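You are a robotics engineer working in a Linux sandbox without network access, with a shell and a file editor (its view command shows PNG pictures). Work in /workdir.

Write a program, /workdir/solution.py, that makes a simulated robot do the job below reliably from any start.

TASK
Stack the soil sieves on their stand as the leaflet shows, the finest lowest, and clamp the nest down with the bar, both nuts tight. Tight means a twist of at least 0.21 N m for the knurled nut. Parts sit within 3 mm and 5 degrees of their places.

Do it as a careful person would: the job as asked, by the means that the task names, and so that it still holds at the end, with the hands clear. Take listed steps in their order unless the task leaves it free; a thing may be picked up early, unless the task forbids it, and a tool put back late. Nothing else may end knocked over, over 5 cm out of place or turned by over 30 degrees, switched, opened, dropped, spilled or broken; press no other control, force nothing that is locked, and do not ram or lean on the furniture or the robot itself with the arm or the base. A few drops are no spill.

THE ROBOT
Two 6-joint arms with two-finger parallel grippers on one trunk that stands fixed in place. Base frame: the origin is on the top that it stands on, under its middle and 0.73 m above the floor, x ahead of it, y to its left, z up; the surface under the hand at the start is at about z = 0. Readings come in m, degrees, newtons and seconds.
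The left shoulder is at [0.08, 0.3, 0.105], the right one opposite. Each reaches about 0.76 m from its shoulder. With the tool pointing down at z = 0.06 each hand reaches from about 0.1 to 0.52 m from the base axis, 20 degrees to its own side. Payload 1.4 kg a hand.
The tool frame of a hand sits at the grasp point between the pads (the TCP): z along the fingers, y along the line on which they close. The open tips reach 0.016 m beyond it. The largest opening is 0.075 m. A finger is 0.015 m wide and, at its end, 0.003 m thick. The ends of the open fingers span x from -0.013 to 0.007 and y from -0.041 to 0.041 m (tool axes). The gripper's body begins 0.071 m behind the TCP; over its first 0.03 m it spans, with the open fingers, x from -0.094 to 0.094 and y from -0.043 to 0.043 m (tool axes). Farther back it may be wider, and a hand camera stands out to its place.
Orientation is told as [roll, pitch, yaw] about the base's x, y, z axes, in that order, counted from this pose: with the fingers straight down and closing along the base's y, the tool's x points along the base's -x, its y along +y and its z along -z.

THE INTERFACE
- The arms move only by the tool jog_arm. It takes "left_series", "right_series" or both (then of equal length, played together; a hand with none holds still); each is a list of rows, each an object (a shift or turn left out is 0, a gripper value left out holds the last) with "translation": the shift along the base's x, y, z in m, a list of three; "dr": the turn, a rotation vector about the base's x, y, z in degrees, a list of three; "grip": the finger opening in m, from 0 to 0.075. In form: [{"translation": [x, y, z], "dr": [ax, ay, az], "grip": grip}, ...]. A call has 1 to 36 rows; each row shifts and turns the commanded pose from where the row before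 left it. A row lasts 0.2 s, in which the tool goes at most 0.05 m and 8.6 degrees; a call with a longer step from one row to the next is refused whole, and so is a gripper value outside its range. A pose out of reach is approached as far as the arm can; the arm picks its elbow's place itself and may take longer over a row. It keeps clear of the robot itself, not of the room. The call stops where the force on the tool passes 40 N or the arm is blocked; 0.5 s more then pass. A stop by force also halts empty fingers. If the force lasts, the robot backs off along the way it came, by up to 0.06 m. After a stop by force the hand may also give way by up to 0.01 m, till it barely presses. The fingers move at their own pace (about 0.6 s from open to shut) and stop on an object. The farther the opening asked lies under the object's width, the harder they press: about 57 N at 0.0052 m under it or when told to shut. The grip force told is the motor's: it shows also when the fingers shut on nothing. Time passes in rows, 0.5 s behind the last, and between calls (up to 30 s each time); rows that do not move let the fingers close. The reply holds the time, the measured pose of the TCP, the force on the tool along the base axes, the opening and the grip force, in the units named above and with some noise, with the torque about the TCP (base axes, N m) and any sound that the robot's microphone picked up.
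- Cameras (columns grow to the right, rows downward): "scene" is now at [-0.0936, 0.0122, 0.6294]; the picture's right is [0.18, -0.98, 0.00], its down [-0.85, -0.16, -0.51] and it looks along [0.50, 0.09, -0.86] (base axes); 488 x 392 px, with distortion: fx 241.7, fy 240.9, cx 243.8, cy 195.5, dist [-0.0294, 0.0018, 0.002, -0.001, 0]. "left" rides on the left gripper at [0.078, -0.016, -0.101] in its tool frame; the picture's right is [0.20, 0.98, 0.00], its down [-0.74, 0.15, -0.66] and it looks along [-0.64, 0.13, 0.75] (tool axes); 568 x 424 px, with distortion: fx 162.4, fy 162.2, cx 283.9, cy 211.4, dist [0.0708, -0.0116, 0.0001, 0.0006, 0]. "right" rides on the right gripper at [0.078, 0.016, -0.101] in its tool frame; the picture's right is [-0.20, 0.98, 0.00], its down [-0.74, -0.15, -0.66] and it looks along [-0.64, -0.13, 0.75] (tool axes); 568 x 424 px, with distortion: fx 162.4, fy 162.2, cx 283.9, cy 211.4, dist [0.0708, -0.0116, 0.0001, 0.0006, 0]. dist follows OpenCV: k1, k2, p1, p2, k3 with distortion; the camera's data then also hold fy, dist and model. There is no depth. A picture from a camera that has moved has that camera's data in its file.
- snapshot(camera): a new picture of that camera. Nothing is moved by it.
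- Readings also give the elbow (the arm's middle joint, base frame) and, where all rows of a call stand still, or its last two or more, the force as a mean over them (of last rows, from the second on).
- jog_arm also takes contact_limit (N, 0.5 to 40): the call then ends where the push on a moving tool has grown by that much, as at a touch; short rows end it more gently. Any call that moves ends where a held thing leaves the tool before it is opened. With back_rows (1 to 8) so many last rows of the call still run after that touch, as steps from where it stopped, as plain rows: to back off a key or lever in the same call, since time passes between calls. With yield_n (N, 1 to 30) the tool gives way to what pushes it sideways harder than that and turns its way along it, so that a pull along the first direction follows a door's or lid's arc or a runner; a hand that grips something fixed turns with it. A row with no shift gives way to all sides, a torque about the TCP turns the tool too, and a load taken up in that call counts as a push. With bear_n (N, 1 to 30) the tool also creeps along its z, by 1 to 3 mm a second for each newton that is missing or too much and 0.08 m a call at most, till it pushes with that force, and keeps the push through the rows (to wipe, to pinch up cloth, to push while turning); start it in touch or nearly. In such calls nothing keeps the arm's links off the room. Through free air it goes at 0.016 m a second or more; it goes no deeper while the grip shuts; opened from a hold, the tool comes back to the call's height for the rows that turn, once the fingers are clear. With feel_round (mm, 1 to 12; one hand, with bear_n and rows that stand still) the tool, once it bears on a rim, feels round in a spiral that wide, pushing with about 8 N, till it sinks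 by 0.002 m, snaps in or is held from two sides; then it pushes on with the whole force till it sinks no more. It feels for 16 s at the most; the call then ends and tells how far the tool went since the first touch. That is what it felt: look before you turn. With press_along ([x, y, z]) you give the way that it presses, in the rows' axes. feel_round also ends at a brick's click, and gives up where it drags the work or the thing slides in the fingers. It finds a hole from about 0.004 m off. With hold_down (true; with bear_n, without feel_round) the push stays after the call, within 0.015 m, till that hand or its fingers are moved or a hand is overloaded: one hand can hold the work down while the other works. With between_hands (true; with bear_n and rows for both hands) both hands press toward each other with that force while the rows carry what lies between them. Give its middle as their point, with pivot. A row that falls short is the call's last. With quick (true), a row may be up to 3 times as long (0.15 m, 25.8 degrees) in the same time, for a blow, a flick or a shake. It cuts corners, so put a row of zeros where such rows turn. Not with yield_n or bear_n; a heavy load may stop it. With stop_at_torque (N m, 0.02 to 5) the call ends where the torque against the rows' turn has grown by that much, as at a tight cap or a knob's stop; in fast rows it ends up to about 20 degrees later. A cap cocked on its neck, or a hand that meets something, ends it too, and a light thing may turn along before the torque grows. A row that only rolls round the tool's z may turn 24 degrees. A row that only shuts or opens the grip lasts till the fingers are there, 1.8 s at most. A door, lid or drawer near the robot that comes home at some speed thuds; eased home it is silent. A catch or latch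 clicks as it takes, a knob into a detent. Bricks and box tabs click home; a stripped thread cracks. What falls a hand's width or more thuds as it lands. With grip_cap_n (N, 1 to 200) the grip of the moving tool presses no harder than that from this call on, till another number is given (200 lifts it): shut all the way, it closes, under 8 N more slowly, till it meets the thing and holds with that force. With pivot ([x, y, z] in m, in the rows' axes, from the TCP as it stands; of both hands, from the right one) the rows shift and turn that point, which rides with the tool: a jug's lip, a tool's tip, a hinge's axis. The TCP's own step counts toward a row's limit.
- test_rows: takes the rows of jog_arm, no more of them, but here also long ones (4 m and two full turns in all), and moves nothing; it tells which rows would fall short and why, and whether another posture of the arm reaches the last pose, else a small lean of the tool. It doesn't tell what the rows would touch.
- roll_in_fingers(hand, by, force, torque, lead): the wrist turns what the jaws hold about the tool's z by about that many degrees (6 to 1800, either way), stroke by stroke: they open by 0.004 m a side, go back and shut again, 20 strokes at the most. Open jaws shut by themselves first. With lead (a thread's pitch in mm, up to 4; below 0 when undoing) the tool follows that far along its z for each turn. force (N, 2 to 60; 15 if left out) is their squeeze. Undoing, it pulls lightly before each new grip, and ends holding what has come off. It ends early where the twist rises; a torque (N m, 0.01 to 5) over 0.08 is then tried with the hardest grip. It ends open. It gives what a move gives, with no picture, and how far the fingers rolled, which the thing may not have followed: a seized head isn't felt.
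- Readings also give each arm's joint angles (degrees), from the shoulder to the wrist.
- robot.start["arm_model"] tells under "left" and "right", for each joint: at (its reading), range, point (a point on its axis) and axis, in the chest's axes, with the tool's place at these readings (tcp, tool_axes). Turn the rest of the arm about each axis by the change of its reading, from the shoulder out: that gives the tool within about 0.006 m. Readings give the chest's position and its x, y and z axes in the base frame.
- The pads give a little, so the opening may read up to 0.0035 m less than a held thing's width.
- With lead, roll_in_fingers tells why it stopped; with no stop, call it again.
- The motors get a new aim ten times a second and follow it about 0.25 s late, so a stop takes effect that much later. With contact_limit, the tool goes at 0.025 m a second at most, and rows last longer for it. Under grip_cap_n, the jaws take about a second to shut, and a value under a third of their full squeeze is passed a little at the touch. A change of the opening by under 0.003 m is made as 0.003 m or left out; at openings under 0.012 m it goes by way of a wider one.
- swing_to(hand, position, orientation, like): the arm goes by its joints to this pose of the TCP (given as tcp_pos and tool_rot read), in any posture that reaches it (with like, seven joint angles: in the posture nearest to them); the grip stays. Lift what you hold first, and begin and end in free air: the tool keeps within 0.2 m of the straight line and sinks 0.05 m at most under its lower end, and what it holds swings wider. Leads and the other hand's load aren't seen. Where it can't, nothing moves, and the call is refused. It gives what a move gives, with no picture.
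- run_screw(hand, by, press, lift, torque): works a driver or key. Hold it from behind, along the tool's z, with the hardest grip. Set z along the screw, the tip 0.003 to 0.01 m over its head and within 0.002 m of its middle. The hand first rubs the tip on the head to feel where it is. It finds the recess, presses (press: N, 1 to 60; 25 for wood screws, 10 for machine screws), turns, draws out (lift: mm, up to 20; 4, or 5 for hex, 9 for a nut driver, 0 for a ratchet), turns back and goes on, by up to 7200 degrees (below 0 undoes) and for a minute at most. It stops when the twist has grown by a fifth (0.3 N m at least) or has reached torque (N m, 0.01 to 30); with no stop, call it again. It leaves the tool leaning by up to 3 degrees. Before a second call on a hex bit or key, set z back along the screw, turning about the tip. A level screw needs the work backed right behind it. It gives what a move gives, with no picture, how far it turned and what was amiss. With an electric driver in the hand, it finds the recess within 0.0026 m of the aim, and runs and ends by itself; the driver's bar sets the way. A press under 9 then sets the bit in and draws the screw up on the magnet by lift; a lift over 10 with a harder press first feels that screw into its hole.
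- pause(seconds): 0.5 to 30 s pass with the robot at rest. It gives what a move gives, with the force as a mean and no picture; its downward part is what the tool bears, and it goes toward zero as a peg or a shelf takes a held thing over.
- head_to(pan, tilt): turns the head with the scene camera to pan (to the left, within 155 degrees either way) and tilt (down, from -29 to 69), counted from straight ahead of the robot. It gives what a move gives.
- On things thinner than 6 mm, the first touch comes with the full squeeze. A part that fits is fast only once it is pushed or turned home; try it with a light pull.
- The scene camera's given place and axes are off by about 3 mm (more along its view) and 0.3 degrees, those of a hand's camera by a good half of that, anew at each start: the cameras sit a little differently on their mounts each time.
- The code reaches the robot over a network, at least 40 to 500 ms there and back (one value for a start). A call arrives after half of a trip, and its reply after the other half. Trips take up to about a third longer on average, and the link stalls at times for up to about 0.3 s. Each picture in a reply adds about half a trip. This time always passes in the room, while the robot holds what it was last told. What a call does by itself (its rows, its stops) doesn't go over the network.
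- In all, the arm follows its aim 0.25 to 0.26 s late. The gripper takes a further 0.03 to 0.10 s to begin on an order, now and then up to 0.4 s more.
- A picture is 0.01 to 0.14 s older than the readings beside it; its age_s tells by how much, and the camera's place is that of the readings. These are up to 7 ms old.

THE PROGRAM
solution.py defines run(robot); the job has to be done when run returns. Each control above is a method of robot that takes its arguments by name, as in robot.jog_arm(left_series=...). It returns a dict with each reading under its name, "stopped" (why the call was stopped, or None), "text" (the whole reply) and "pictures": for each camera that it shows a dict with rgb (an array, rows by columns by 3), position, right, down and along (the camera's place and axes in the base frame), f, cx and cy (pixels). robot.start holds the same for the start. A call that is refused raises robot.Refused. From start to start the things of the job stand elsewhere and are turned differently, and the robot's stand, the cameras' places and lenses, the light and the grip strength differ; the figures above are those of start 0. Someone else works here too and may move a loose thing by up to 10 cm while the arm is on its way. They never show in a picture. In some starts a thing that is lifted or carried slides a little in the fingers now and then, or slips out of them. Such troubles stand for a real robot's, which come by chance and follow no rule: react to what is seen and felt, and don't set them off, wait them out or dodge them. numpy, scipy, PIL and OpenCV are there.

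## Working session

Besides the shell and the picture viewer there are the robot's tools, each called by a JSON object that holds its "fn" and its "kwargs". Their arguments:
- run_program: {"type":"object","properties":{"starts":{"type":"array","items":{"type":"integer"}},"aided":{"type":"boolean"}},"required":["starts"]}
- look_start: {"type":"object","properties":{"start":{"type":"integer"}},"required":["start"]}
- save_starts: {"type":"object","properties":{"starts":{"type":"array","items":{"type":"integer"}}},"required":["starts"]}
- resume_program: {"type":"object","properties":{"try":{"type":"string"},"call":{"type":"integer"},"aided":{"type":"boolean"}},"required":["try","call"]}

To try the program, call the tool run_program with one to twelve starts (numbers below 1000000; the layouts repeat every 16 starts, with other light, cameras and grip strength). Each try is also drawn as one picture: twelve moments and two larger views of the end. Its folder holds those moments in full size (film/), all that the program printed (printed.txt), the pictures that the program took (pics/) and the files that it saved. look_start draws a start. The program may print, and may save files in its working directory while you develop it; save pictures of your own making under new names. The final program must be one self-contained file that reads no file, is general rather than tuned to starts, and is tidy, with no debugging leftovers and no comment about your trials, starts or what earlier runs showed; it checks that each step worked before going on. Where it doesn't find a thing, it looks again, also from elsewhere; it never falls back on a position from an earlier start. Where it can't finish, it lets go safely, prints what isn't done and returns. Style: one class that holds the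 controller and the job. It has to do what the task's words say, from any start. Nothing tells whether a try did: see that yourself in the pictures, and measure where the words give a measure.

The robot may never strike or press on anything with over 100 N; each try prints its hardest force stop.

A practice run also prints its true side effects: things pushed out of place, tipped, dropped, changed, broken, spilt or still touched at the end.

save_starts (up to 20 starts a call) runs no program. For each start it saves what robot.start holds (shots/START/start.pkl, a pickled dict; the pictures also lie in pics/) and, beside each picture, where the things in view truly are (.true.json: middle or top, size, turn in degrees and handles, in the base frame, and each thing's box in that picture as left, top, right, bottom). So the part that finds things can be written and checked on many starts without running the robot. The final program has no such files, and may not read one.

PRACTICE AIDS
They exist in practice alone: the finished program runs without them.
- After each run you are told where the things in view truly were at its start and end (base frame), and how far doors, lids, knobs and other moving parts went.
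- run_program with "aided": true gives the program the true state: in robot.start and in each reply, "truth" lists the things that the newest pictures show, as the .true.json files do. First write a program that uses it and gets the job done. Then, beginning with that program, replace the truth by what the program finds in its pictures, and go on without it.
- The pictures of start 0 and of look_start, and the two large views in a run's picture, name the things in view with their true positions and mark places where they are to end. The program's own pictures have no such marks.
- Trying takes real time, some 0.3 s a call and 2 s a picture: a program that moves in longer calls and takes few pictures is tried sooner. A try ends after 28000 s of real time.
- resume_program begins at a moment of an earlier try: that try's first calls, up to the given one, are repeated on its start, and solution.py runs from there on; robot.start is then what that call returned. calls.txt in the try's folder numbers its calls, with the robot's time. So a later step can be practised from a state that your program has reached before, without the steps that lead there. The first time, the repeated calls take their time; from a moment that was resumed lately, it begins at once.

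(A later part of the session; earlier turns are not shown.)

```bash
cd /workdir && cat src/a_model.py
```

```text
"""Stacks the soil sieves on their stand and clamps the nest with the bar and the two nuts.

Things are found by matching drawings of them with the pictures. Each sighting feeds a Kalman filter
that holds the places of the things and the errors of the arms' readings. Lengths are in metres and
angles in degrees; a pose is a 4 x 4 matrix, and most helpers also take whole stacks of poses.
"""
from collections import Counter
from contextlib import suppress
from itertools import product
from types import SimpleNamespace as Rec

import cv2
import numpy as np
from numpy.linalg import inv, norm
from scipy.sparse.csgraph import dijkstra
from scipy.spatial.transform import Rotation

# ---------------------------------------------------------------------------------------- geometry

X, Y, Z = range(3)


def shift(x=0.0, y=0.0, z=0.0):
    offset = np.stack(np.broadcast_arrays(x, y, z), -1)
    pose = np.zeros(offset.shape[:-1] + (4, 4)) + np.eye(4)
    pose[..., :3, 3] = offset
    return pose


def turn(axis, degrees):
    angle, i, j = np.radians(degrees), (axis + 1) % 3, (axis + 2) % 3
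    pose = np.zeros(np.shape(angle) + (4, 4)) + np.eye(4)
    pose[..., i, i] = pose[..., j, j] = np.cos(angle)
    pose[..., j, i], pose[..., i, j] = np.sin(angle), -np.sin(angle)
    return pose


def frame(position, rotation):
    pose = shift(*position)
    pose[:3, :3] = rotation.as_matrix()
    return pose


def placed(x, y, z, yaw, roll, pitch):
    return shift(x, y, z) @ turn(Z, yaw) @ turn(X, roll) @ turn(Y, pitch)


def carry(pose, points):
    return np.asarray(points) @ np.swapaxes(pose[..., :3, :3], -1, -2) + pose[..., None, :3, 3]


def gap(pose, origin):
    """The shift and the rotation vector (in radians) that lead from origin to pose."""
    return np.r_[pose[:3, 3] - origin[:3, 3], Rotation.from_matrix(pose[:3, :3] @ origin[:3, :3].T).as_rotvec()]


def stepped(pose, step):
    """The pose after a step as gap tells it."""
    return frame(pose[:3, 3] + step[:3], Rotation.from_rotvec(step[3:]) * Rotation.from_matrix(pose[:3, :3]))


def between(start, end, count):
    return np.array([stepped(start, gap(end, start) * share) for share in np.linspace(0, 1, count + 1)])


def spread(metres, degrees):
    """The covariance of a pose that is uncertain by so much."""
    return np.diag([metres ** 2] * 3 + [np.radians(degrees) ** 2] * 3)


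def heading(pose):
    return np.degrees(np.arctan2(pose[..., 1, 0], pose[..., 0, 0]))


def lean(pose):
    return np.degrees(np.arccos(np.clip(pose[..., 2, 2], -1, 1)))


# ----------------------------------------------------------------------------------------- the arms

SIDE = {'left': 1, 'right': -1}
OTHER = {'left': 'right', 'right': 'left'}
SHOULDER = {hand: shift(.06, .3 * side, .105) for hand, side in SIDE.items()}
LOWEST = np.array([-148, -88, 2, -88, -88, -118])
HIGHEST = np.array([148, 118, 175, 88, 88, 118])
DOWN = turn(Y, 180)
WRIST_TO_TCP = shift(.044, 0, .1663)


def links(shoulder, q):
    """The poses of upper arm, forearm, wrist and tool at the joint angles q."""
    upper = shoulder @ turn(Z, q[..., 0]) @ shift(x=.02) @ turn(Y, q[..., 1])
    fore = upper @ shift(z=.264) @ turn(Y, q[..., 2] - 90)
    wrist = fore @ shift(.245, 0, .06) @ turn(Y, q[..., 3] - 90)
    return upper, fore, wrist, wrist @ shift(z=-.074) @ turn(X, q[..., 4]) @ turn(Z, q[..., 5]) @ DOWN @ WRIST_TO_TCP


def forward(shoulder, q):
    return links(shoulder, q)[-1]


def backward(shoulder, tool):
    """The joint angles for a pose of the tool; they are NaN where it is out of reach."""
    tool = inv(shoulder) @ tool
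    x, y, z = np.moveaxis((tool @ inv(WRIST_TO_TCP))[..., :3, 3], -1, 0)
    yaw = np.arctan2(y, x)
    wrist = turn(Z, -np.degrees(yaw)) @ tool @ DOWN
    pitch = np.arctan2(wrist[..., 0, 2], wrist[..., 2, 2])
    out, up = np.hypot(x, y) - .02 + .074 * np.sin(pitch), z + .074 * np.cos(pitch)
    span, upper, fore = np.hypot(out, up), .264, np.hypot(.245, .06)
    with np.errstate(invalid='ignore'):
        lift = np.arctan2(out, up) - np.arccos((upper ** 2 + span ** 2 - fore ** 2) / (2 * upper * span))
        bend = np.arccos((span ** 2 - upper ** 2 - fore ** 2) / (2 * upper * fore)) + np.arctan2(.06, .245)
    swing, roll = np.arcsin(np.clip(-wrist[..., 1, 2], -1, 1)), np.arctan2(wrist[..., 1, 0], wrist[..., 1, 1])
    return np.degrees(np.stack([yaw, lift, bend, pitch - lift - bend + np.pi, swing, roll], -1))


def leeway(q):
    """How far the joints stay from their limits and from the stretched arm."""
    return np.nan_to_num(np.minimum(np.minimum(q - LOWEST, HIGHEST - q).min(-1), q[..., 2] - 22), nan=-99)


def weight_on(q):
    """The relative torque that gravity puts on each joint."""
    upper, fore, wrist = np.moveaxis(np.radians(np.cumsum(q[..., 1:4], -1) - [0, 104, 180]), -1, 0)
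    swing = np.radians(q[..., 4])
    hand = -np.sin(wrist) * (.3 + .7 * np.cos(swing))
    return np.stack([0 * hand, np.sin(upper) + .7 * np.cos(fore) + .3 * hand, np.cos(fore) + .4 * hand, hand,
                     -np.sin(swing) * np.cos(wrist), 0 * hand], -1)


def pointing(azimuth, tilt):
    """The tool leaning so that its fingers point towards azimuth; they close along a level line."""
    return turn(Z, azimuth) @ turn(Y, -np.asarray(tilt)) @ DOWN


def tilt_of(tool):
    return np.degrees(np.arctan2(-tool[2, 0], -tool[2, 2]))


def beads(*strings):
    """Spheres (x, y, z, radius), from strings of them given by the first, the last and their number."""
    return np.vstack([np.linspace(*string) for string in strings])


ARM_SPHERES = (beads(((0, 0, .03, .036), (0, 0, .264, .05), 5)),
               beads(((.04, 0, .06, .045), (.245, 0, .06, .045), 5)),
               beads(((.02, 0, -.04, .035), (.075, 0, -.074, .035), 2), ((-.015, 0, -.074, .03), (.04, 0, -.074, .035), 2)))
HAND_SPHERES = beads(*[((-.002, y, z, .013), (-.085, y, z, .013), 6) for y in (-.029, 0, .029) for z in (-.061, -.077)],
                     ((-.044, 0, -.105, .032), (-.044, 0, -.17, .035), 3), ((-.01, 0, -.12, .015), (.06, 0, -.115, .015), 4))
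FINGER_SPHERES = beads(((.004, .001, .009, .004), (.001, .011, -.04, .011), 6),
                       ((-.004, .001, .012, .004), (-.024, .003, -.017, .006), 4),
                       ((-.016, .007, -.03, .009), (-.05, .01, -.045, .011), 3),
                       ((-.038, .006, -.03, .007), (-.084, .011, -.055, .011), 4))
FINGER_SECTIONS = ((.012, .003, .008, -.004), (.016, .003, -.002, -.005), (-.015, .0075, .009, -.028),
                   (-.056, .026, .009, -.095), (-.07, .026, .01, -.097))


def hand_spheres(hand, opening):
    """The fingers' spheres and those of the rest of the hand, in the tool's frame."""
    finger = FINGER_SPHERES + [0, opening / 2, 0, 0]
    return np.vstack([finger, finger * [1, -1, 1, 1]]), np.vstack([HAND_SPHERES, [.088, -.018 * SIDE[hand], -.11, .023]])


def arm_spheres(shoulder, q):
    return np.concatenate([placed_spheres(*pair) for pair in zip(links(shoulder, q), ARM_SPHERES)], -2)


def placed_spheres(pose, spheres):
    centres = carry(pose, spheres[:, :3])
    return np.concatenate([centres, np.broadcast_to(spheres[:, 3:], centres.shape[:-1] + (1,))], -1)


# --------------------------------------------------------------------------------------- the things

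PLATE_TOP, ROD_OFFSET, ROD_TOP = .018, .078, .191
RIM_RADIUS, SPIGOT, BAR_HEIGHT, NUT_HEIGHT = .05, .007, .016, .02
SIEVES = ('blue', 'green', 'yellow', 'red')

# Red, green and blue as they look where the table is 140, 140, 140; the fourth number marks bare metal.
TABLE, BLACK, STEEL, MESH = np.array([(140, 140, 140, 0), (50, 50, 50, 0), (158, 158, 153, 1), (140, 135, 128, 0)])
PLATE, WHITE, PAPER, CARD = np.array([(197, 189, 178, 0), (215, 208, 200, 0), (250, 246, 245, 0), (125, 95, 65, 0)])
PAINT = dict(zip(SIEVES, np.array([(50, 76, 145, 0), (48, 110, 66, 0), (196, 165, 45, 0), (175, 56, 50, 0)])))


def lathe(profile, colours, x=0.0):
    """The faces of a round body with a profile of (radius, height) corners."""
    return [('wall' if a[0] == b[0] else 'disc', (x, 0.0), a, b, colour) for a, b, colour in zip(profile, profile[1:], colours)]


def shelter(radius, height):
    """The space under a round body, which lies in its shadow."""
    return [('shadow', (0.0, 0.0), (radius, height), (0, height), None)]


def block(low, high, colour):
    return [('box', (0.0, 0.0), low, high, colour)]


def raised(faces, x, y, z):
    """The same faces at another place."""
    return [(kind, xy, tuple(np.add(a, (x, y, z))), tuple(np.add(b, (x, y, z))), colour) if kind == 'box' else
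            (kind, (xy[0] + x, xy[1] + y), (a[0], a[1] + z), (b[0], b[1] + z), colour)
            for kind, xy, a, b, colour in faces]


def post(radius, bottom, top, x=0.0):
    return shift(x, 0, (bottom + top) / 2), np.array([radius, (top - bottom) / 2])


def slab(low, high):
    return shift(*np.add(low, high) / 2), np.subtract(high, low) / 2


def catalogue():
    """For each kind of thing the faces that it shows, the solids that it fills, and the ways in which it is
    sought on the table as (z, yaw, roll, pitch): as it belongs, and as it may lie after a fall."""
    def kind(faces, solids, yaws=(0,), pitch=0, fallen=(), blur=.25):
        return Rec(faces=faces, solids=solids, size=solids[0][1].max(),
                   upright=[(0, yaw, 0, pitch) for yaw in yaws], fallen=list(fallen), blur=blur)

    spigot = [(.0443, 0), (.0443, SPIGOT), (RIM_RADIUS, SPIGOT)]
    stand = block((-.1, -.0678, .0013), (.1, .0678, .017), PLATE)
    stand += lathe([(.0527, PLATE_TOP), (.0527, .025), (.0575, .025), (.0575, PLATE_TOP)], [BLACK * 1.2] * 3)
    bar = block((-.096, -.019, .0004), (.096, .019, .0156), STEEL)
    bar += lathe([(.0125, BAR_HEIGHT + 1e-5), (0, BAR_HEIGHT + 1e-5)], [STEEL * .5])
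    for x in (-ROD_OFFSET, ROD_OFFSET):
        stand += lathe([(.004, .022), (.004, ROD_TOP), (0, ROD_TOP)], [STEEL] * 2, x)
        bar += lathe([(.0049, BAR_HEIGHT + 1e-5), (0, BAR_HEIGHT + 1e-5)], [BLACK], x)
    sieve = spigot + [(RIM_RADIUS, .035), (.0474, .035), (.0474, .0102), (.0432, .0102), (0, .0102)]
    return dict(
        {name: kind(lathe(sieve, [paint, paint, paint, 1.15 * paint, paint, .62 * paint, MESH]) + shelter(.0499, SPIGOT),
                    [post(RIM_RADIUS, 0, .035)], fallen=[(.035, 0, 0, 180)])
         for name, paint in PAINT.items()},
        stand=kind(stand, [slab((-.1, -.068, 0), (.1, .068, PLATE_TOP)), post(.057, 0, .025),
                           post(.004, 0, ROD_TOP, -ROD_OFFSET), post(.004, 0, ROD_TOP, ROD_OFFSET)], range(0, 180, 12)),
        pan=kind(lathe([(RIM_RADIUS, 0), (RIM_RADIUS, .03), (.0475, .03), (.0475, .0045), (0, .0045)],
                       [.92 * WHITE, WHITE, 1.05 * WHITE, .84 * WHITE]), [post(RIM_RADIUS, 0, .03)], fallen=[(.03, 0, 0, 180)]),
        lid=kind(lathe(spigot + [(RIM_RADIUS, .0108), (.0106, .0108), (.0106, .0327), (0, .0327)],
                       [WHITE, WHITE, .9 * WHITE, WHITE, BLACK, BLACK]) + shelter(.0499, SPIGOT), [post(RIM_RADIUS, 0, .011), post(.0105, .011, .033)]),
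        bar=kind(bar, [slab((-.096, -.019, 0), (.096, .019, BAR_HEIGHT))], range(0, 180, 6)),
        nut=kind(lathe([(.0087, 0), (.0087, .0065), (.0162, .0065), (.0162, NUT_HEIGHT), (.0042, NUT_HEIGHT), (0, NUT_HEIGHT)],
                       [.9 * BLACK] * 4 + [.2 * BLACK]) + lathe([(.0087, 0), (.0044, 0), (0, 0)], [.9 * BLACK, .2 * BLACK]),
                 [post(.016, .0065, NUT_HEIGHT), post(.0087, 0, .0065)], fallen=[(NUT_HEIGHT, 0, 0, 180), *((.0162, yaw, 0, 90) for yaw in range(0, 360, 24))]),
        leaflet=kind(block((0, -.21, 0), (.002, .21, .305), PAPER),
                     [slab((-.003, -.21, 0), (.003, .21, .306)), (turn(Y, -30) @ shift(.16, 0, .12), np.array([.03, .21, .12]))],
                     (-6, 0, 6), 30, blur=3),
        packet=kind(block((-.055, -.08, 0), (.055, .06, .05), WHITE) + block((-.055, .06, 0), (.055, .08, .05), CARD),
                    [slab((-.055, -.08, 0), (.055, .08, .05))], range(0, 360, 20), blur=3))


KINDS = catalogue()

# For each part: where the TCP grips it (off its middle, above its foot), the fingers' opening before and in the
# grip, the height of its seat on the stand, and how far it sinks into that seat.
HANDLING = {name: Rec(aside=.0488, height=.031, opening=.026, width=.003, seat=PLATE_TOP + .023 + .028 * i, depth=SPIGOT)
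            for i, name in enumerate(SIEVES)}
HANDLING.update(pan=Rec(aside=.0488, height=.027, opening=.026, width=.003, seat=PLATE_TOP, depth=.0085),
                lid=Rec(aside=0, height=.0295, opening=.044, width=.0208, seat=PLATE_TOP + .135, depth=SPIGOT),
                bar=Rec(aside=0, height=.0185, opening=.064, width=.0377, seat=PLATE_TOP + .146, depth=.027),
                nut=Rec(aside=0, height=.0195, opening=.05, width=.0304, seat=ROD_TOP - .004, depth=.004))
BAR_TOP, PITCH = HANDLING['bar'].seat + BAR_HEIGHT, .00125
ALL_ROUND_A_NUT = [shift(z=.013 if abs(tilt) < 125 else .006) @ pointing(0, tilt) @ shift(.0015, 0, -.007)
                   for tilt in range(-180, 180, 4)]
UPENDING = [grip for grip in ALL_ROUND_A_NUT if round(tilt_of(grip)) in (-44, 64)]
TABLE_TOP = slab((-1, -1, -.1), (1, 1, 0))
FIXTURES = [slab((.745, -1, 0), (1, 1, 1)), post(.06, 0, .06), (turn(Y, -12) @ shift(z=.35), np.array([.045, .35]))]
FIXTURES += [(shift(*shoulder[:2, 3]) @ pose, size) for shoulder in SHOULDER.values()
             for pose, size in (slab((-.035, -.1, 0), (.035, .1, .01)), post(.05, 0, .1))]


def righting(grip, may_lie):
    """How to pitch a held part about the line on which the fingers close to put it down: the turn that brings it
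    to its rest, and the lean that it is left with, because the hand can tilt only so far over the table."""
    tilt = tilt_of(grip)
    for rest in (0, -90 * np.sign(tilt)):
        left = np.clip(tilt + rest, -26, 46) - tilt - rest
        if abs(left) < 25 or not may_lie:
            break
    return rest, left


def resting(kind, grip, pitch):
    """The pose in which a part touches the table when pitched about the line on which the fingers close."""
    pose = frame((0, 0, 0), Rotation.from_rotvec(-pitch * grip[:3, 1], degrees=True))
    return shift(z=-carry(pose, cover(kind.solids)[:, :3])[:, 2].min()) @ pose


def distance(spheres, solids):
    """The least distance between spheres and solids, which are cylinders or boxes with their half sizes."""
    least = np.full(spheres.shape[:-2], 1.0)
    for pose, size in solids:
        local = abs((spheres[..., :3] - pose[:3, 3]) @ pose[:3, :3])
        if len(size) == 2:
            local = np.stack([np.hypot(local[..., 0], local[..., 1]), local[..., 2]], -1)
        excess = local - size
        signed = norm(np.maximum(excess, 0), axis=-1) + np.minimum(excess.max(-1), 0)
        least = np.minimum(least, (signed - spheres[..., 3]).min(-1))
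    return least


def cover(solids):
    """Small spheres over the top and the bottom of solids."""
    spheres = []
    for pose, size in solids:
        half = size[[0, -2]]
        points = np.array(list(product(*[np.linspace(-h, h, int(h / .009) + 2) for h in half], (-size[-1], size[-1]))))
        if len(size) == 2:
            points[:, :2] *= (abs(points[:, :2]).max(1) / np.maximum(norm(points[:, :2], axis=1), 1e-9))[:, None]
        spheres.append(np.c_[carry(pose, points), np.zeros(len(points))])
    return np.vstack(spheres)
```

```bash
cd /workdir && cat src/b_vision.py
```

```text
# ------------------------------------------------------------------------------------------- vision

def view_of(picture):
    rgb = picture['rgb'].astype(np.float32)
    axes = Rotation.from_matrix(np.array([picture['right'], picture['down'], picture['along']]).T)
    return Rec(pose=frame(picture['position'], axes), dist=np.array(picture['dist'], float),
               lens=np.array([[picture['f'], 0, picture['cx']], [0, picture['fy'], picture['cy']], [0, 0, 1]]),
               fine=cv2.GaussianBlur(rgb, (0, 0), .6), soft=cv2.GaussianBlur(rgb, (0, 0), 1.3),
               hidden=np.zeros(rgb.shape[:2], np.uint8))


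def project(view, points):
    depth = np.maximum(points[..., 2], 1e-3)
    x, y = points[..., 0] / depth, points[..., 1] / depth
    r = np.minimum(x * x + y * y, 5)
    k1, k2, p1, p2, k3 = view.dist
    return np.stack([view.lens[0, 0] * (x * k + 2 * p1 * x * y + p2 * (r + 2 * x * x)) + view.lens[0, 2],
                     view.lens[1, 1] * (y * k + p1 * (r + 2 * y * y) + 2 * p2 * x * y) + view.lens[1, 2]], -1)


def rays(view, pixels):
    flat = cv2.undistortPointsIter(pixels.reshape(-1, 1, 2), view.lens, view.dist, None, None, (3, 20, 1e-9))[:, 0]
    return np.c_[flat, np.ones(len(flat))]


def sample(image, pixels):
    pixels = pixels.astype(np.float32)
    return cv2.remap(image, pixels[..., 0], pixels[..., 1], cv2.INTER_LINEAR, borderMode=cv2.BORDER_REPLICATE)


def in_sight(view, points):
    """Which of these points lie in the picture and not behind the robot."""
    pixels, size = project(view, points), np.array(view.hidden.shape[::-1])
    column, row = np.moveaxis(np.clip(pixels, 0, size - 1).astype(int), -1, 0)
    return (pixels > 3).all(-1) & (pixels < size - 4).all(-1) & (points[..., 2] > .01) & (view.hidden[row, column] == 0)


def hide(view, corners):
    """Marks the part of the picture that a convex piece of the robot covers."""
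    outline = cv2.convexHull(np.clip(project(view, corners), -4000, 4000).round().astype(np.int32))
    cv2.fillConvexPoly(view.hidden, outline, 1)
    cv2.polylines(view.hidden, [outline], True, 1, 7)


def cast(bodies, directions):
    """For rays from the camera: how far they go, and the colour, the face and whether it is bare metal."""
    count = len(directions)
    seen = Rec(depth=np.full(count, 9.), colour=np.zeros((count, 3)) + TABLE[:3],
               face=np.full(count, -1), metal=np.zeros(count, bool))

    def hit(depth, valid, colour, shade, face):
        valid = valid & (depth > 0) & (depth < seen.depth)
        if valid.any():
            seen.depth[valid], seen.face[valid], seen.metal[valid] = depth[valid], face, colour[3] > 0
            seen.colour[valid] = shade * colour[:3]

    number, shadows = 0, []
    with np.errstate(all='ignore'):
        for faces, pose in bodies:
            eye, way = inv(pose)[:3, 3], directions @ pose[:3, :3]
            level = (way[:, :2] ** 2).sum(1)
            for kind, xy, a, b, colour in faces:
                number += 3
                off = eye[:2] - xy
                if kind == 'disc':
                    depth = (a[1] - eye[2]) / way[:, 2]
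                    radius = np.hypot(*(off + depth[:, None] * way[:, :2]).T)
                    hit(depth, (radius - a[0]) * (radius - b[0]) <= 0, colour, 1, number)
                elif kind == 'wall':
                    along = way[:, :2] @ off
                    root = np.sqrt(along ** 2 - level * (off @ off - a[0] ** 2))
                    for side, depth in enumerate([(-along - root) / level, (root - along) / level]):
                        height = eye[2] + depth * way[:, 2]
                        hit(depth, (height - a[1]) * (height - b[1]) <= 0, colour, (.85, .7)[side], number + side)
                elif kind == 'shadow':
                    shadows.append((eye - (*xy, a[1]), way, a[0]))
                else:
                    low, high = (a - eye) / way, (b - eye) / way
                    entries = np.minimum(low, high)
                    depth = entries.max(1)
                    for axis, shade in enumerate((.78, .78, 1)):
                        hit(depth, (depth < np.maximum(low, high).min(1)) & (entries[:, axis] == depth), colour, shade, number + axis)
    shaded = np.zeros(count, bool)
    for eye, way, radius in shadows:
        x, y, z = (eye + seen.depth[:, None] * way).T
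        shaded |= (np.hypot(x, y) < radius) & (z < 1e-4) & (z > -.06)
    seen.colour[shaded] *= .35
    return seen


def edge_points(faces, eye, pitch):
    """Points on the edges and silhouettes of faces, about pitch radians apart, and the edges' directions."""
    points, ways, circles = [], [], set()

    def count(length, place, least):
        return int(np.clip(length / (pitch * norm(place - eye)), least, 120))

    def line(a, b):
        a, b = np.array(a, float), np.array(b, float)
        n = count(norm(b - a), (a + b) / 2, 1)
        points.append(a + (np.arange(n)[:, None] + .5) / n * (b - a))
        ways.append(np.tile((b - a) / norm(b - a), (n, 1)))

    for kind, xy, a, b, _ in faces:
        if kind == 'box':
            for corner, axis in product(product(*zip(a, b)), range(3)):
                if corner[axis] == a[axis]:
                    line(corner, np.where(np.arange(3) == axis, b, corner))
            continue
        for radius, height in (a, b):
            if kind != 'shadow' and radius > 0 and (xy, radius, height) not in circles:
                circles.add((xy, radius, height))
                t = np.linspace(0, 2 * np.pi, count(2 * np.pi * radius, np.array([*xy, height]), 10), endpoint=False)
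                points.append(np.c_[radius * np.cos(t), radius * np.sin(t), 0 * t] + [*xy, height])
                ways.append(np.c_[-np.sin(t), np.cos(t), 0 * t])
        if kind == 'wall':
            off = eye[:2] - xy
            for t in np.arctan2(off[1], off[0]) + np.arccos(min(1, a[0] / norm(off))) * np.array([-1, 1]):
                foot = xy + a[0] * np.array([np.cos(t), np.sin(t)])
                line([*foot, a[1]], [*foot, b[1]])
    return np.vstack(points), np.vstack(ways)


def outline(view, faces, pose, others, spacing=3):
    """The edges that the picture should show of a thing, each with the change of colour across it."""
    points, ways = edge_points(faces, inv(pose)[:3, 3], spacing / view.lens[0, 0])
    shown = in_sight(view, carry(pose, points))
    if shown.sum() < 8:
        return None
    points, ways = points[shown], ways[shown]
    places = carry(pose, points)
    pixels, ranges = project(view, places), norm(places, axis=1)
    normals = (project(view, carry(pose, points + 1e-4 * ways)) - pixels) @ [[0, 1], [-1, 0]]
    normals /= np.maximum(norm(normals, axis=1), 1e-12)[:, None]
    seen = cast([(faces, pose), *others],
                np.vstack([places / ranges[:, None], rays(view, np.vstack([pixels + .6 * normals, pixels - .6 * normals]))]))
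    on, ahead, behind = np.arange(3 * len(points)).reshape(3, -1)
    change = seen.colour[ahead] - seen.colour[behind]
    chroma = change - change.mean(1, keepdims=True)
    coloured = norm(chroma, axis=1) > 45
    metal = (seen.metal[ahead] | seen.metal[behind]) & (norm(change, axis=1) < 120) & ~coloured
    keep = (seen.depth[on] > ranges - .0006) & (seen.face[ahead] != seen.face[behind]) & (metal | (norm(change, axis=1) > 20))
    if keep.sum() < 8:
        return None
    change[coloured], change[metal] = (chroma + .5 * (change - chroma))[coloured], 23
    contrast = norm(change[keep], axis=1)
    return Rec(points=points[keep], pixels=pixels[keep], normals=normals[keep], metal=metal[keep],
               change=change[keep] / contrast[:, None], weight=np.clip(contrast / 80, .3, 1))


def nearest_edges(view, edges, reach):
    """How many pixels off each expected edge the picture has one, and how sure that is."""
    offsets = np.arange(-reach - 1, reach + 1.01, .25)
    profile = (sample(view.fine, edges.pixels[:, None] + offsets[:, None] * edges.normals[:, None]) * edges.change[:, None]).sum(2)
    slope, offsets = profile[:, 4:] - profile[:, :-4], offsets[3:-3]
    slope = np.where(edges.metal[:, None], abs(slope), slope)
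    before, here, after = slope[:, :-2], slope[:, 1:-1], slope[:, 2:]
    merit = ((here >= after) & (here > before)) * np.clip(here, 0, 30) * np.exp(-.5 * (offsets / (.6 * reach)) ** 2)
    best = np.arange(len(merit)), merit.argmax(1)
    offset = offsets[best[1]] + .125 * (before - after)[best] / np.minimum((before - 2 * here + after)[best], -1e-6)
    sure = np.clip((here[best] - 3) / 12, 0, 1) * (merit[best] > 0)
    return np.where(sure > 0, offset, 0), sure


def refine(view, faces, pose, guess, covariance, others):
    """Draws a pose onto the nearest edges of the picture."""
    prior = inv(covariance)
    for reach in (3, 2, 1.5):
        edges = outline(view, faces, pose, others)
        if edges is None:
            return None
        offset, sure = nearest_edges(view, edges, reach)
        goal = edges.pixels + offset[:, None] * edges.normals
        for _ in range(4):
            places = carry(pose, edges.points)
            pixels = project(view, places)
            miss = ((goal - pixels) * edges.normals).sum(1)
            slope = ((project(view, places + 1e-5 * np.eye(3)[:, None]) - pixels) * edges.normals).sum(2).T / 1e-5
            slope = np.c_[slope, np.cross(places - pose[:3, 3], slope)]
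            weight = 2 * sure * edges.weight / (1 + (miss / (.3 * reach)) ** 2)
            information = slope.T @ (slope * weight[:, None])
            pose = stepped(pose, np.linalg.solve(information + prior, slope.T @ (weight * miss) - prior @ gap(pose, guess)))
    tolerance = 1 + .0003 * view.lens[0, 0] / norm(places, axis=1)
    return Rec(pose=pose, information=information, surprise=gap(pose, guess) @ prior @ gap(pose, guess),
               score=np.average(sure * np.exp(-(miss / tolerance) ** 2), weights=edges.weight), evidence=edges.weight.sum())


def fit(view, faces, guess, covariance, others=()):
    """The pose before the camera in which the faces best match the picture, or None if they are out of sight."""
    edges = outline(view, faces, guess, others, 5)
    if edges is None:
        return None
    random, root = np.random.default_rng(0), np.linalg.cholesky(covariance)
    few = random.permutation(len(edges.points))[:160]
    arms, across, weight = edges.points[few] @ guess[:3, :3].T, 1.5 * edges.normals[few], edges.weight[few]

    def merit(draws):
        steps = draws @ root.T
        turned = arms @ Rotation.from_rotvec(steps[:, 3:]).as_matrix().transpose(0, 2, 1)
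        pixels = project(view, turned + (guess[:3, 3] + steps[:, :3])[:, None])
        slope = ((sample(view.soft, pixels + across) - sample(view.soft, pixels - across)) * edges.change[few]).sum(2)
        slope = np.where(edges.metal[few], .6 * abs(slope), slope)
        return np.tanh(slope / (40 * weight)) @ weight / weight.sum() - .003 * (draws ** 2).sum(1)

    draws = np.vstack([np.zeros(6), 1.1 * random.normal(size=(1200, 6))])
    draws = draws[np.argsort(-merit(draws))[:20]]
    for scale in (.5, .35, .25, .18, .12, .08, .05):
        nearby = draws[:, None] + scale * random.normal(size=(len(draws), 25, 6)) * (np.arange(25) > 0)[:, None]
        draws = nearby[np.arange(len(draws)), merit(nearby.reshape(-1, 6)).reshape(len(draws), -1).argmax(1)]
    fits = [refine(view, faces, stepped(guess, root @ draw), guess, covariance, others)
            for draw in (np.zeros(6), *draws[np.argsort(-merit(draws))[[0, 3]]])]
    return max(filter(None, fits), key=lambda found: found.score - .003 * found.surprise, default=None)


def paint_on(view, pose, others):
    """The name of the paint that the wall of a sieve at this pose has in the picture."""
    wall = carry(pose @ turn(Z, np.arange(0, 360, 4)), [(.0487, 0, .024)])[:, 0]
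    colours = sample(view.fine, project(view, wall)[None])[0] / np.median(view.fine[::8, ::8], (0, 1))
    tint = (colours - colours.mean(1, keepdims=True))[in_sight(view, wall) & (cast(others, wall).depth > 1)].sum(0)
    return max(SIEVES, key=lambda name: tint @ PAINT[name][:3] / PAINT[name][:3].std())


CELL = .003
GRID = np.stack(np.meshgrid(np.arange(-.05, .85, CELL), np.arange(-.95, .95, CELL), 0, indexing='ij'), -1)[:, :, 0]
VIVID = 2.5 * np.eye(3) - .5


def top_view(view, eye, known):
    """The picture laid onto the table top, as its difference from the bare table, with the known things left out."""
    points = carry(inv(eye), GRID)
    image, valid = sample(view.fine, project(view, points)), in_sight(view, points) & (GRID[..., 0] < .74)
    coarse = points[1::3, 1::3]
    taken = (cast(known, coarse.reshape(-1, 3)).face >= 0).reshape(coarse.shape[:2]).astype(np.uint8)
    valid &= cv2.resize(cv2.dilate(taken, np.ones((2, 2))), valid.shape[::-1]) == 0
    small, usable = image[::4, ::4], (valid & (abs(GRID[..., 1]) < .7))[::4, ::4]
    if usable.sum() < 30:
        return Rec(image=0 * image, valid=0 * valid)
    table = overall = np.median(small[usable], 0) + 1
    for tolerance, blur in ((.15, 12), (.1, 8), (.07, 6)):
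        bare = (usable * np.exp(-((small / table - 1) ** 2).mean(2) / tolerance ** 2)).astype(np.float32)[..., None]
        table = ((cv2.GaussianBlur(small * bare, (0, 0), blur) + 1e-3 * overall)
                 / (cv2.GaussianBlur(bare, (0, 0), blur)[..., None] + 1e-3))
    return Rec(image=(image / cv2.resize(table, valid.shape[::-1]) - 1) @ VIVID * valid[..., None], valid=valid)


def spot(top, eye, kind, rests, low, high):
    """The places between the corners low and high that look like a thing in one of its rests, each with its merit."""
    size = max(norm(pose[:2, 3]) + norm(size[:-1]) for pose, size in kind.solids)
    half = int(size / CELL) + 14
    tile = int(np.clip(eye[2, 3] * .2 / CELL, 10, 40)) * (1 if len(rests) == 1 else 2)
    pad = half + tile
    image = cv2.copyMakeBorder(top.image.astype(np.float32), *[pad] * 4, cv2.BORDER_CONSTANT)
    power, valid = (image ** 2).sum(2), np.pad(top.valid, pad).astype(np.float32)
    window = GRID[:2 * half + 1, :2 * half + 1] - GRID[half, half]
    first, last = ((np.clip([low, high], (0, -.75), (.72, .75)) - GRID[0, 0, :2]) / CELL).astype(int)
    found = []
    for i, j in product(range(first[0], last[0], tile), range(first[1], last[1], tile)):
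        area = np.s_[i + tile:i + 2 * pad, j + tile:j + 2 * pad]
        if power[area].sum() < 1:
            continue
        middle = GRID[0, 0] + CELL * np.array([i + tile // 2, j + tile // 2, 0])
        directions = carry(inv(eye), window + middle).reshape(-1, 3)
        for rest in rests:
            seen = cast([(kind.faces, inv(eye) @ placed(*middle[:2], *rest))], directions)
            body = (seen.face >= 0).reshape(window.shape[:2]).astype(np.float32)
            shadow = .3 * cv2.GaussianBlur(body, (0, 0), 3) * (1 - body)
            model = (seen.colour.reshape(window.shape) / TABLE[:3] - 1) @ VIVID - shadow[..., None]
            mask = cv2.dilate(body, cv2.getStructuringElement(cv2.MORPH_ELLIPSE, (9, 9)))
            model = cv2.GaussianBlur(model.astype(np.float32), (0, 0), .8) * mask[..., None]
            energy, relief = (model ** 2).sum(2), model - mask[..., None] * model.sum((0, 1)) / (mask.sum() + 1)
            shared, there, expected, contrast = (cv2.matchTemplate(a[area], b, cv2.TM_CCORR) for a, b in
                                                 ((image, model), (power, mask), (valid, energy), (image, relief)))
            level = sum(cv2.matchTemplate(image[area][..., c], mask, cv2.TM_CCORR) ** 2 for c in range(3)) / (mask.sum() + 1)
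            likeness = 2 * shared / (there + .7 * expected + .3 * energy.sum() + 1e-6)
            pattern = contrast / np.sqrt((np.maximum(there - level, 0) + .02 * energy.sum() + 1e-6) * ((relief ** 2).sum() + 1e-6))
            merit = (2 * np.maximum(likeness, pattern) + pattern) / 3
            for _ in range(2):
                cell = np.unravel_index(merit.argmax(), merit.shape)
                found.append((merit[cell], *(GRID[0, 0, :2] + CELL * np.add((i, j), cell)), *rest))
                cv2.circle(merit, (int(cell[1]), int(cell[0])), 12, 0, -1)
    best = []
    for merit, *place in sorted(found, reverse=True):
        free = distance(np.array([[*place[:2], .01, 0]]), FIXTURES) > .012
        if merit > .42 and free and all(norm(np.subtract(place[:2], other[:2])) > .03 for _, other in best):
            best.append((merit, place))
    return best[:8]
```

```bash
cd /workdir && sed -n 1,260p src/c_control.py
```

```text
# ------------------------------------------------------------------------------ controller and job

# The filter's state starts with 30 numbers for each arm: the offsets of its joints, their play, their sag under
# gravity, and the seats of its camera and its shoulder. Then come the scene camera's seat, and x, y, z, yaw, roll
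# and pitch of each thing: on the table, or in the stand's frame once it is mounted.
ARM_ERRORS = np.r_[1, 1, 1.5, 2.5, 3.5, 4, [.08] * 3, [.12] * 3, [.5] * 6, [.0017] * 3, [.0035] * 3, .01, .01, .004, [.009] * 3]
SCENE_ERRORS = np.r_[.003, .003, .005, [.006] * 3]
SLOTS = {'left': np.arange(30), 'right': np.arange(30, 60), 'scene': np.arange(60, 66)}
NAMES = ('leaflet', 'stand', 'packet', 'lid', *SIEVES, 'pan', 'nut 1', 'nut 2', 'bar')
HOVER, TWIST = .04, .4
PARKED = np.array([0., -35, 80, 55, 0, 0])
BALL = np.array([way / norm(way) for way in product((-1, 0, 1), repeat=3) if any(way)])


class SieveJob:
    """Drives the robot through the job. A step that goes wrong raises RuntimeError, and is then tried anew."""

    def __init__(self, robot):
        self.robot, self.now = robot, robot.start
        self.random = np.random.default_rng(0)
        self.things = {name: Rec(name=name, kind=KINDS[name.split()[0]], handling=HANDLING.get(name.split()[0]),
                                 slots=66 + 6 * i + np.arange(6), known=False, fallen=False, mounted=False, seated=False,
                                 rod=0, down=False, tight=False)
                       for i, name in enumerate(NAMES)}
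        self.stand = self.things['stand']
        self.stack = [self.things[name] for name in ('pan', *SIEVES, 'lid', 'bar')]
        self.nuts = [self.things['nut 1'], self.things['nut 2']]
        self.covariance = np.diag(np.r_[ARM_ERRORS, ARM_ERRORS, SCENE_ERRORS, np.zeros(6 * len(NAMES))] ** 2)
        self.state = np.zeros(len(self.covariance))
        self.mounts = {hand: inv(self.reading(hand)) @ view_of(robot.start['pictures'][hand]).pose for hand in SIDE}
        self.last_seen_from = {hand: backward(SHOULDER[hand], self.reading(hand)) for hand in SIDE}
        self.aims = {hand: self.reading(hand) for hand in SIDE}
        self.loads = dict.fromkeys(SIDE)
        self.surveyed = False
        self.mishaps = RuntimeError, ValueError, robot.Refused

    # ------------------------------------------------------------------------------ where things are

    def reading(self, hand):
        return frame(self.now[f'{hand}_tcp_pos'], Rotation.from_euler('xyz', self.now[f'{hand}_tool_rot'], degrees=True)) @ DOWN

    def opening(self, hand):
        return self.now[f'{hand}_gripper_width']

    def gripping(self, hand):
        return self.opening(hand) > .0008 and self.now[f'{hand}_finger_force'] > 5

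    def joint_errors(self, hand, q, state=None):
        offset, play, sag = (self.state if state is None else state)[SLOTS[hand][:18]].reshape(3, 6)
        return offset + play + sag * weight_on(q)

    def joints(self, hand):
        """The true joint angles."""
        q = backward(SHOULDER[hand], self.reading(hand))
        return q + self.joint_errors(hand, q)

    def as_read(self, hand, q):
        return q - self.joint_errors(hand, q - self.joint_errors(hand, q))

    def shoulder(self, hand, state=None):
        return stepped(SHOULDER[hand], (self.state if state is None else state)[SLOTS[hand][24:]])

    def tool(self, hand, q=None):
        """The true pose of the tool, now or at the true joint angles q."""
        return forward(self.shoulder(hand), self.joints(hand) if q is None else q)

    def posture(self, hand, tool):
        return backward(self.shoulder(hand), tool)

    def mount(self, hand, state=None):
        return stepped(self.mounts[hand], (self.state if state is None else state)[SLOTS[hand][18:24]])

    def eye(self, view, state=None):
        """The true pose of the camera that took a picture."""
        state = self.state if state is None else state
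        if view.camera == 'scene':
            return view.pose @ stepped(np.eye(4), state[SLOTS['scene']])
        q = view.q + self.joint_errors(view.camera, view.q, state)
        return forward(self.shoulder(view.camera, state), q) @ self.mount(view.camera, state)

    def pose(self, thing, state=None):
        pose = placed(*(self.state if state is None else state)[thing.slots])
        return self.pose(self.stand, state) @ pose if thing.mounted else pose

    def hold(self, hand):
        """The pose of the held part in the tool's frame."""
        return self.mount(hand) @ self.loads[hand].pose

    def assume(self, thing, place, doubt, mounted=False):
        """Takes a thing to lie at a place, give or take doubt. Unless it is mounted or has fallen, it lies flat."""
        thing.known, thing.mounted = True, mounted
        self.state[thing.slots] = place
        self.covariance[thing.slots] = self.covariance[:, thing.slots] = 0
        self.loosen(thing, doubt, doubt / 2 if mounted else .12 * thing.kind.size * thing.fallen)

    def loosen(self, thing, across, up):
        size, has_heading = thing.kind.size, len(thing.kind.upright) > 1 or self.state[thing.slots[5]] % 180
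        turning = np.degrees(np.array([1.6 * across * bool(has_heading), up, up]) / size)
        self.covariance[thing.slots, thing.slots] += np.square([across, across, up, *turning])

    def lose(self, thing):
        thing.known = thing.mounted = thing.seated = thing.down = thing.tight = False

    def standing(self, but=()):
        return [thing for thing in self.things.values() if thing.known and not any(thing is other for other in but)]

    def nest(self):
        return [thing for thing in self.standing() if thing.mounted]

    # --------------------------------------------------------------------------------------- looking

    def look(self, camera):
        view = view_of(self.robot.snapshot(camera=camera)['pictures'][camera])
        view.camera = camera
        if camera in SIDE:
            view.q = backward(SHOULDER[camera], view.pose @ inv(self.mounts[camera]))
            self.forget_play(camera, view.q)
            self.hide_fingers(view)
        to_camera = inv(self.eye(view))
        for hand in SIDE.keys() - {camera}:
            spheres = np.vstack([arm_spheres(self.shoulder(hand), self.joints(hand)),
                                 placed_spheres(self.tool(hand), np.vstack(hand_spheres(hand, self.opening(hand))))])
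            for *centre, radius in placed_spheres(to_camera, spheres):
                if centre[2] > 1.5 * radius:
                    hide(view, centre + 1.1 * radius * BALL)
        return view

    def forget_play(self, hand, q):
        """A joint that has moved lies anew within its play."""
        kept, slots = np.exp(-abs(q - self.last_seen_from[hand]) / 8 - .03), SLOTS[hand][6:12]
        self.state[slots] *= kept
        self.covariance[slots] *= kept[:, None]
        self.covariance[:, slots] *= kept
        self.covariance[slots, slots] += (1 - kept ** 2) * ARM_ERRORS[6:12] ** 2
        self.last_seen_from[hand] = q

    def hide_fingers(self, view):
        to_camera, half = inv(self.mount(view.camera)), self.opening(view.camera) / 2
        pieces = [[(x, side * (half + y), z) for z, thickness, *edges in sections for x in edges for y in (0, thickness)]
                  for side in (-1, 1) for sections in (FINGER_SECTIONS[:3], FINGER_SECTIONS[2:])]
        pieces += [product((.01, -.097), (-.045, .045), (-.064, -.09)), product((-.015, -.05), (-.03, .03), (-.09, -.17))]
        for corners in pieces:
            hide(view, carry(to_camera, list(corners)))

    def bodies(self, view, but=()):
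        """The faces and the pose before the camera of all that is known."""
        to_camera = inv(self.eye(view))
        bodies = [(thing.kind.faces, to_camera @ self.pose(thing)) for thing in self.standing(but)]
        return bodies + [(load.thing.kind.faces, to_camera @ self.tool(hand) @ self.hold(hand))
                         for hand, load in self.loads.items() if load and not any(load.thing is other for other in but)]

    def expect(self, view, thing, state):
        """Where a thing should lie before the camera, and how that depends on the state."""
        pose = inv(self.eye(view, state)) @ self.pose(thing, state)
        slopes = np.zeros((6, len(state)))
        for slot in {*SLOTS[view.camera], *thing.slots, *self.stand.slots}:
            nudged = state + 1e-6 * (np.arange(len(state)) == slot)
            slopes[:, slot] = gap(inv(self.eye(view, nudged)) @ self.pose(thing, nudged), pose) / 1e-6
        return pose, slopes

    def match(self, view, thing):
        """The best match of a thing with a picture near its place, or None if too little of it would show.
        The stand is matched together with the parts that are seated on it."""
        parts = [part for part in self.nest() if part.seated and thing is self.stand]
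        faces = thing.kind.faces + [face for part in parts for face in raised(part.kind.faces, *self.state[part.slots[:3]])]
        guess, slopes = self.expect(view, thing, self.state)
        doubt = 1.5 * slopes @ self.covariance @ slopes.T + spread(.0008, .4)
        others = self.bodies(view, [thing, *parts])
        found = fit(view, faces, guess, doubt, others)
        if found is None or found.evidence < 12:
            return None
        if thing.name in SIEVES and paint_on(view, found.pose, others) != thing.name:
            found.score = 0
        found.guess, found.doubt = guess, doubt
        return found

    def sight(self, view, thing):
        """Whether a thing is at its place, or None if the picture can't tell. What is seen goes into the filter."""
        found = self.match(view, thing)
        if found is None:
            return None
        if found.score < (.36 if thing is self.stand and self.nest() else .47) or found.surprise > 25:
            return False
        place, size = found.guess[:3, 3], thing.kind.size
        blur = thing.kind.blur * norm(place) / view.lens[0, 0]
        noise = spread(blur, np.degrees(blur / size))
        noise[:3, :3] += np.outer(place, place) * (blur / size) ** 2
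        pull, state = np.linalg.solve(found.doubt, gap(found.pose, found.guess)), self.state
        for _ in range(3):
            guess, slopes = self.expect(view, thing, state)
            news = found.information @ (gap(found.pose, guess) + slopes @ (state - self.state)) + pull
            gain = self.covariance @ slopes.T @ inv(np.eye(6) + found.information @ (noise + slopes @ self.covariance @ slopes.T))
            state = self.state + gain @ news
        covariance = self.covariance - gain @ found.information @ slopes @ self.covariance
        self.state, self.covariance = state, (covariance + covariance.T) / 2
        return True

    def candidates(self, view, thing, near, reach, rests):
        """The places within reach of a point where a picture may show a thing."""
        eye = self.eye(view)
        top = top_view(view, eye, self.bodies(view, [thing] + (self.nest() if thing is self.stand else [])))
        found = [each for rest in rests for each in spot(top, eye, thing.kind, rest, near - reach, near + reach)]
        return sorted((each for each in found if view.camera == 'scene' or norm(each[1][:2] - eye[:2, 3]) < .4), reverse=True)[:20]

    def seek(self, view, thing, reach):
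        """Searches a picture for a thing, within reach of where it was last thought to be."""
        last, rests = self.state[thing.slots], [thing.kind.upright] + [[rest] for rest in thing.kind.fallen if thing.fallen]
        state, covariance, before = self.state.copy(), self.covariance.copy(), dict(vars(thing))
        best, best_place, doubt = 1.12, None, .005 + .004 * thing.kind.blur
        for merit, place in self.candidates(view, thing, last[:2], reach, rests):
            if thing is self.stand and before['known']:
                place[3] += 180 * round((last[3] - place[3]) / 180)
            self.assume(thing, place, doubt)
            found = self.match(view, thing)
            if found and found.score > .5 and self.shows_well(view, thing, found) and merit + found.score - .003 * found.surprise > best:
                best = merit + found.score - .003 * found.surprise
                best_place = [*(self.eye(view) @ found.pose)[:2, 3], *place[2:]]
        if best_place:
            self.assume(thing, best_place, doubt)
            if self.sight(view, thing):
                return True
        self.state, self.covariance = state, covariance
        vars(thing).update(before)
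        return False

    def shows_well(self, view, thing, found):
        """Whether a match rests on a fair share of the thing's edges, and not on a bit that other things leave free."""
        whole = outline(view, thing.kind.faces, found.pose, ())
        return whole is not None and found.evidence > .45 * whole.weight.sum()

    def confirm(self, view, part):
        """Whether a part lies as thought. A fallen nut looks much alike from many sides, so it is sought anew."""
        if part.mounted or not part.fallen or part not in self.nuts:
            return self.sight(view, part)
        axis = self.pose(part)[:3, 2]
        return self.seek(view, part, .03) and axis @ self.pose(part)[:3, 2] > .9

    def check_stand(self, view):
        """Makes sure of the stand. If it is not quite where it should be, both it and the arm are doubted."""
        if self.sight(view, self.stand) is False:
            slots = SLOTS[view.camera]
            self.covariance[slots, slots] += (ARM_ERRORS / 4) ** 2
            self.loosen(self.stand, .004, 0)
            if not self.sight(view, self.stand):
                raise RuntimeError('the stand is not as it was')

    def review(self, view, reach=.8, but=()):
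        """Checks the loose things that a picture shows within reach, and follows those that have been moved."""
        place = self.eye(view)[:3, 3]
        near = [thing for thing in self.standing(but) if not thing.mounted and norm(self.pose(thing)[:3, 3] - place) < reach]
        for thing in [thing for thing in near if self.sight(view, thing) is False]:
            self.seek(view, thing, .14)

    def viewpoint(self, hand, target, span, unlike=()):
        """Joint angles in free air from which the hand's camera sees a point, as unlike some others as can be."""
        outward = np.degrees(np.arctan2(*(target - SHOULDER[hand][:3, 3])[1::-1]))
        azimuth, tilt, roll = self.random.uniform((-55, 0, -35), (55, 55, 35), (400, 3)).T
        cameras = pointing(outward + azimuth, tilt) @ turn(Z, roll) @ self.mount(hand)
        askew = self.random.uniform(-.4, .4, (400, 3)) * (1, 1, 0) + (0, 0, 1)
        cameras[:, :3, 3] = target - span * np.einsum('nij,nj->ni', cameras[:, :3, :3], askew)
```

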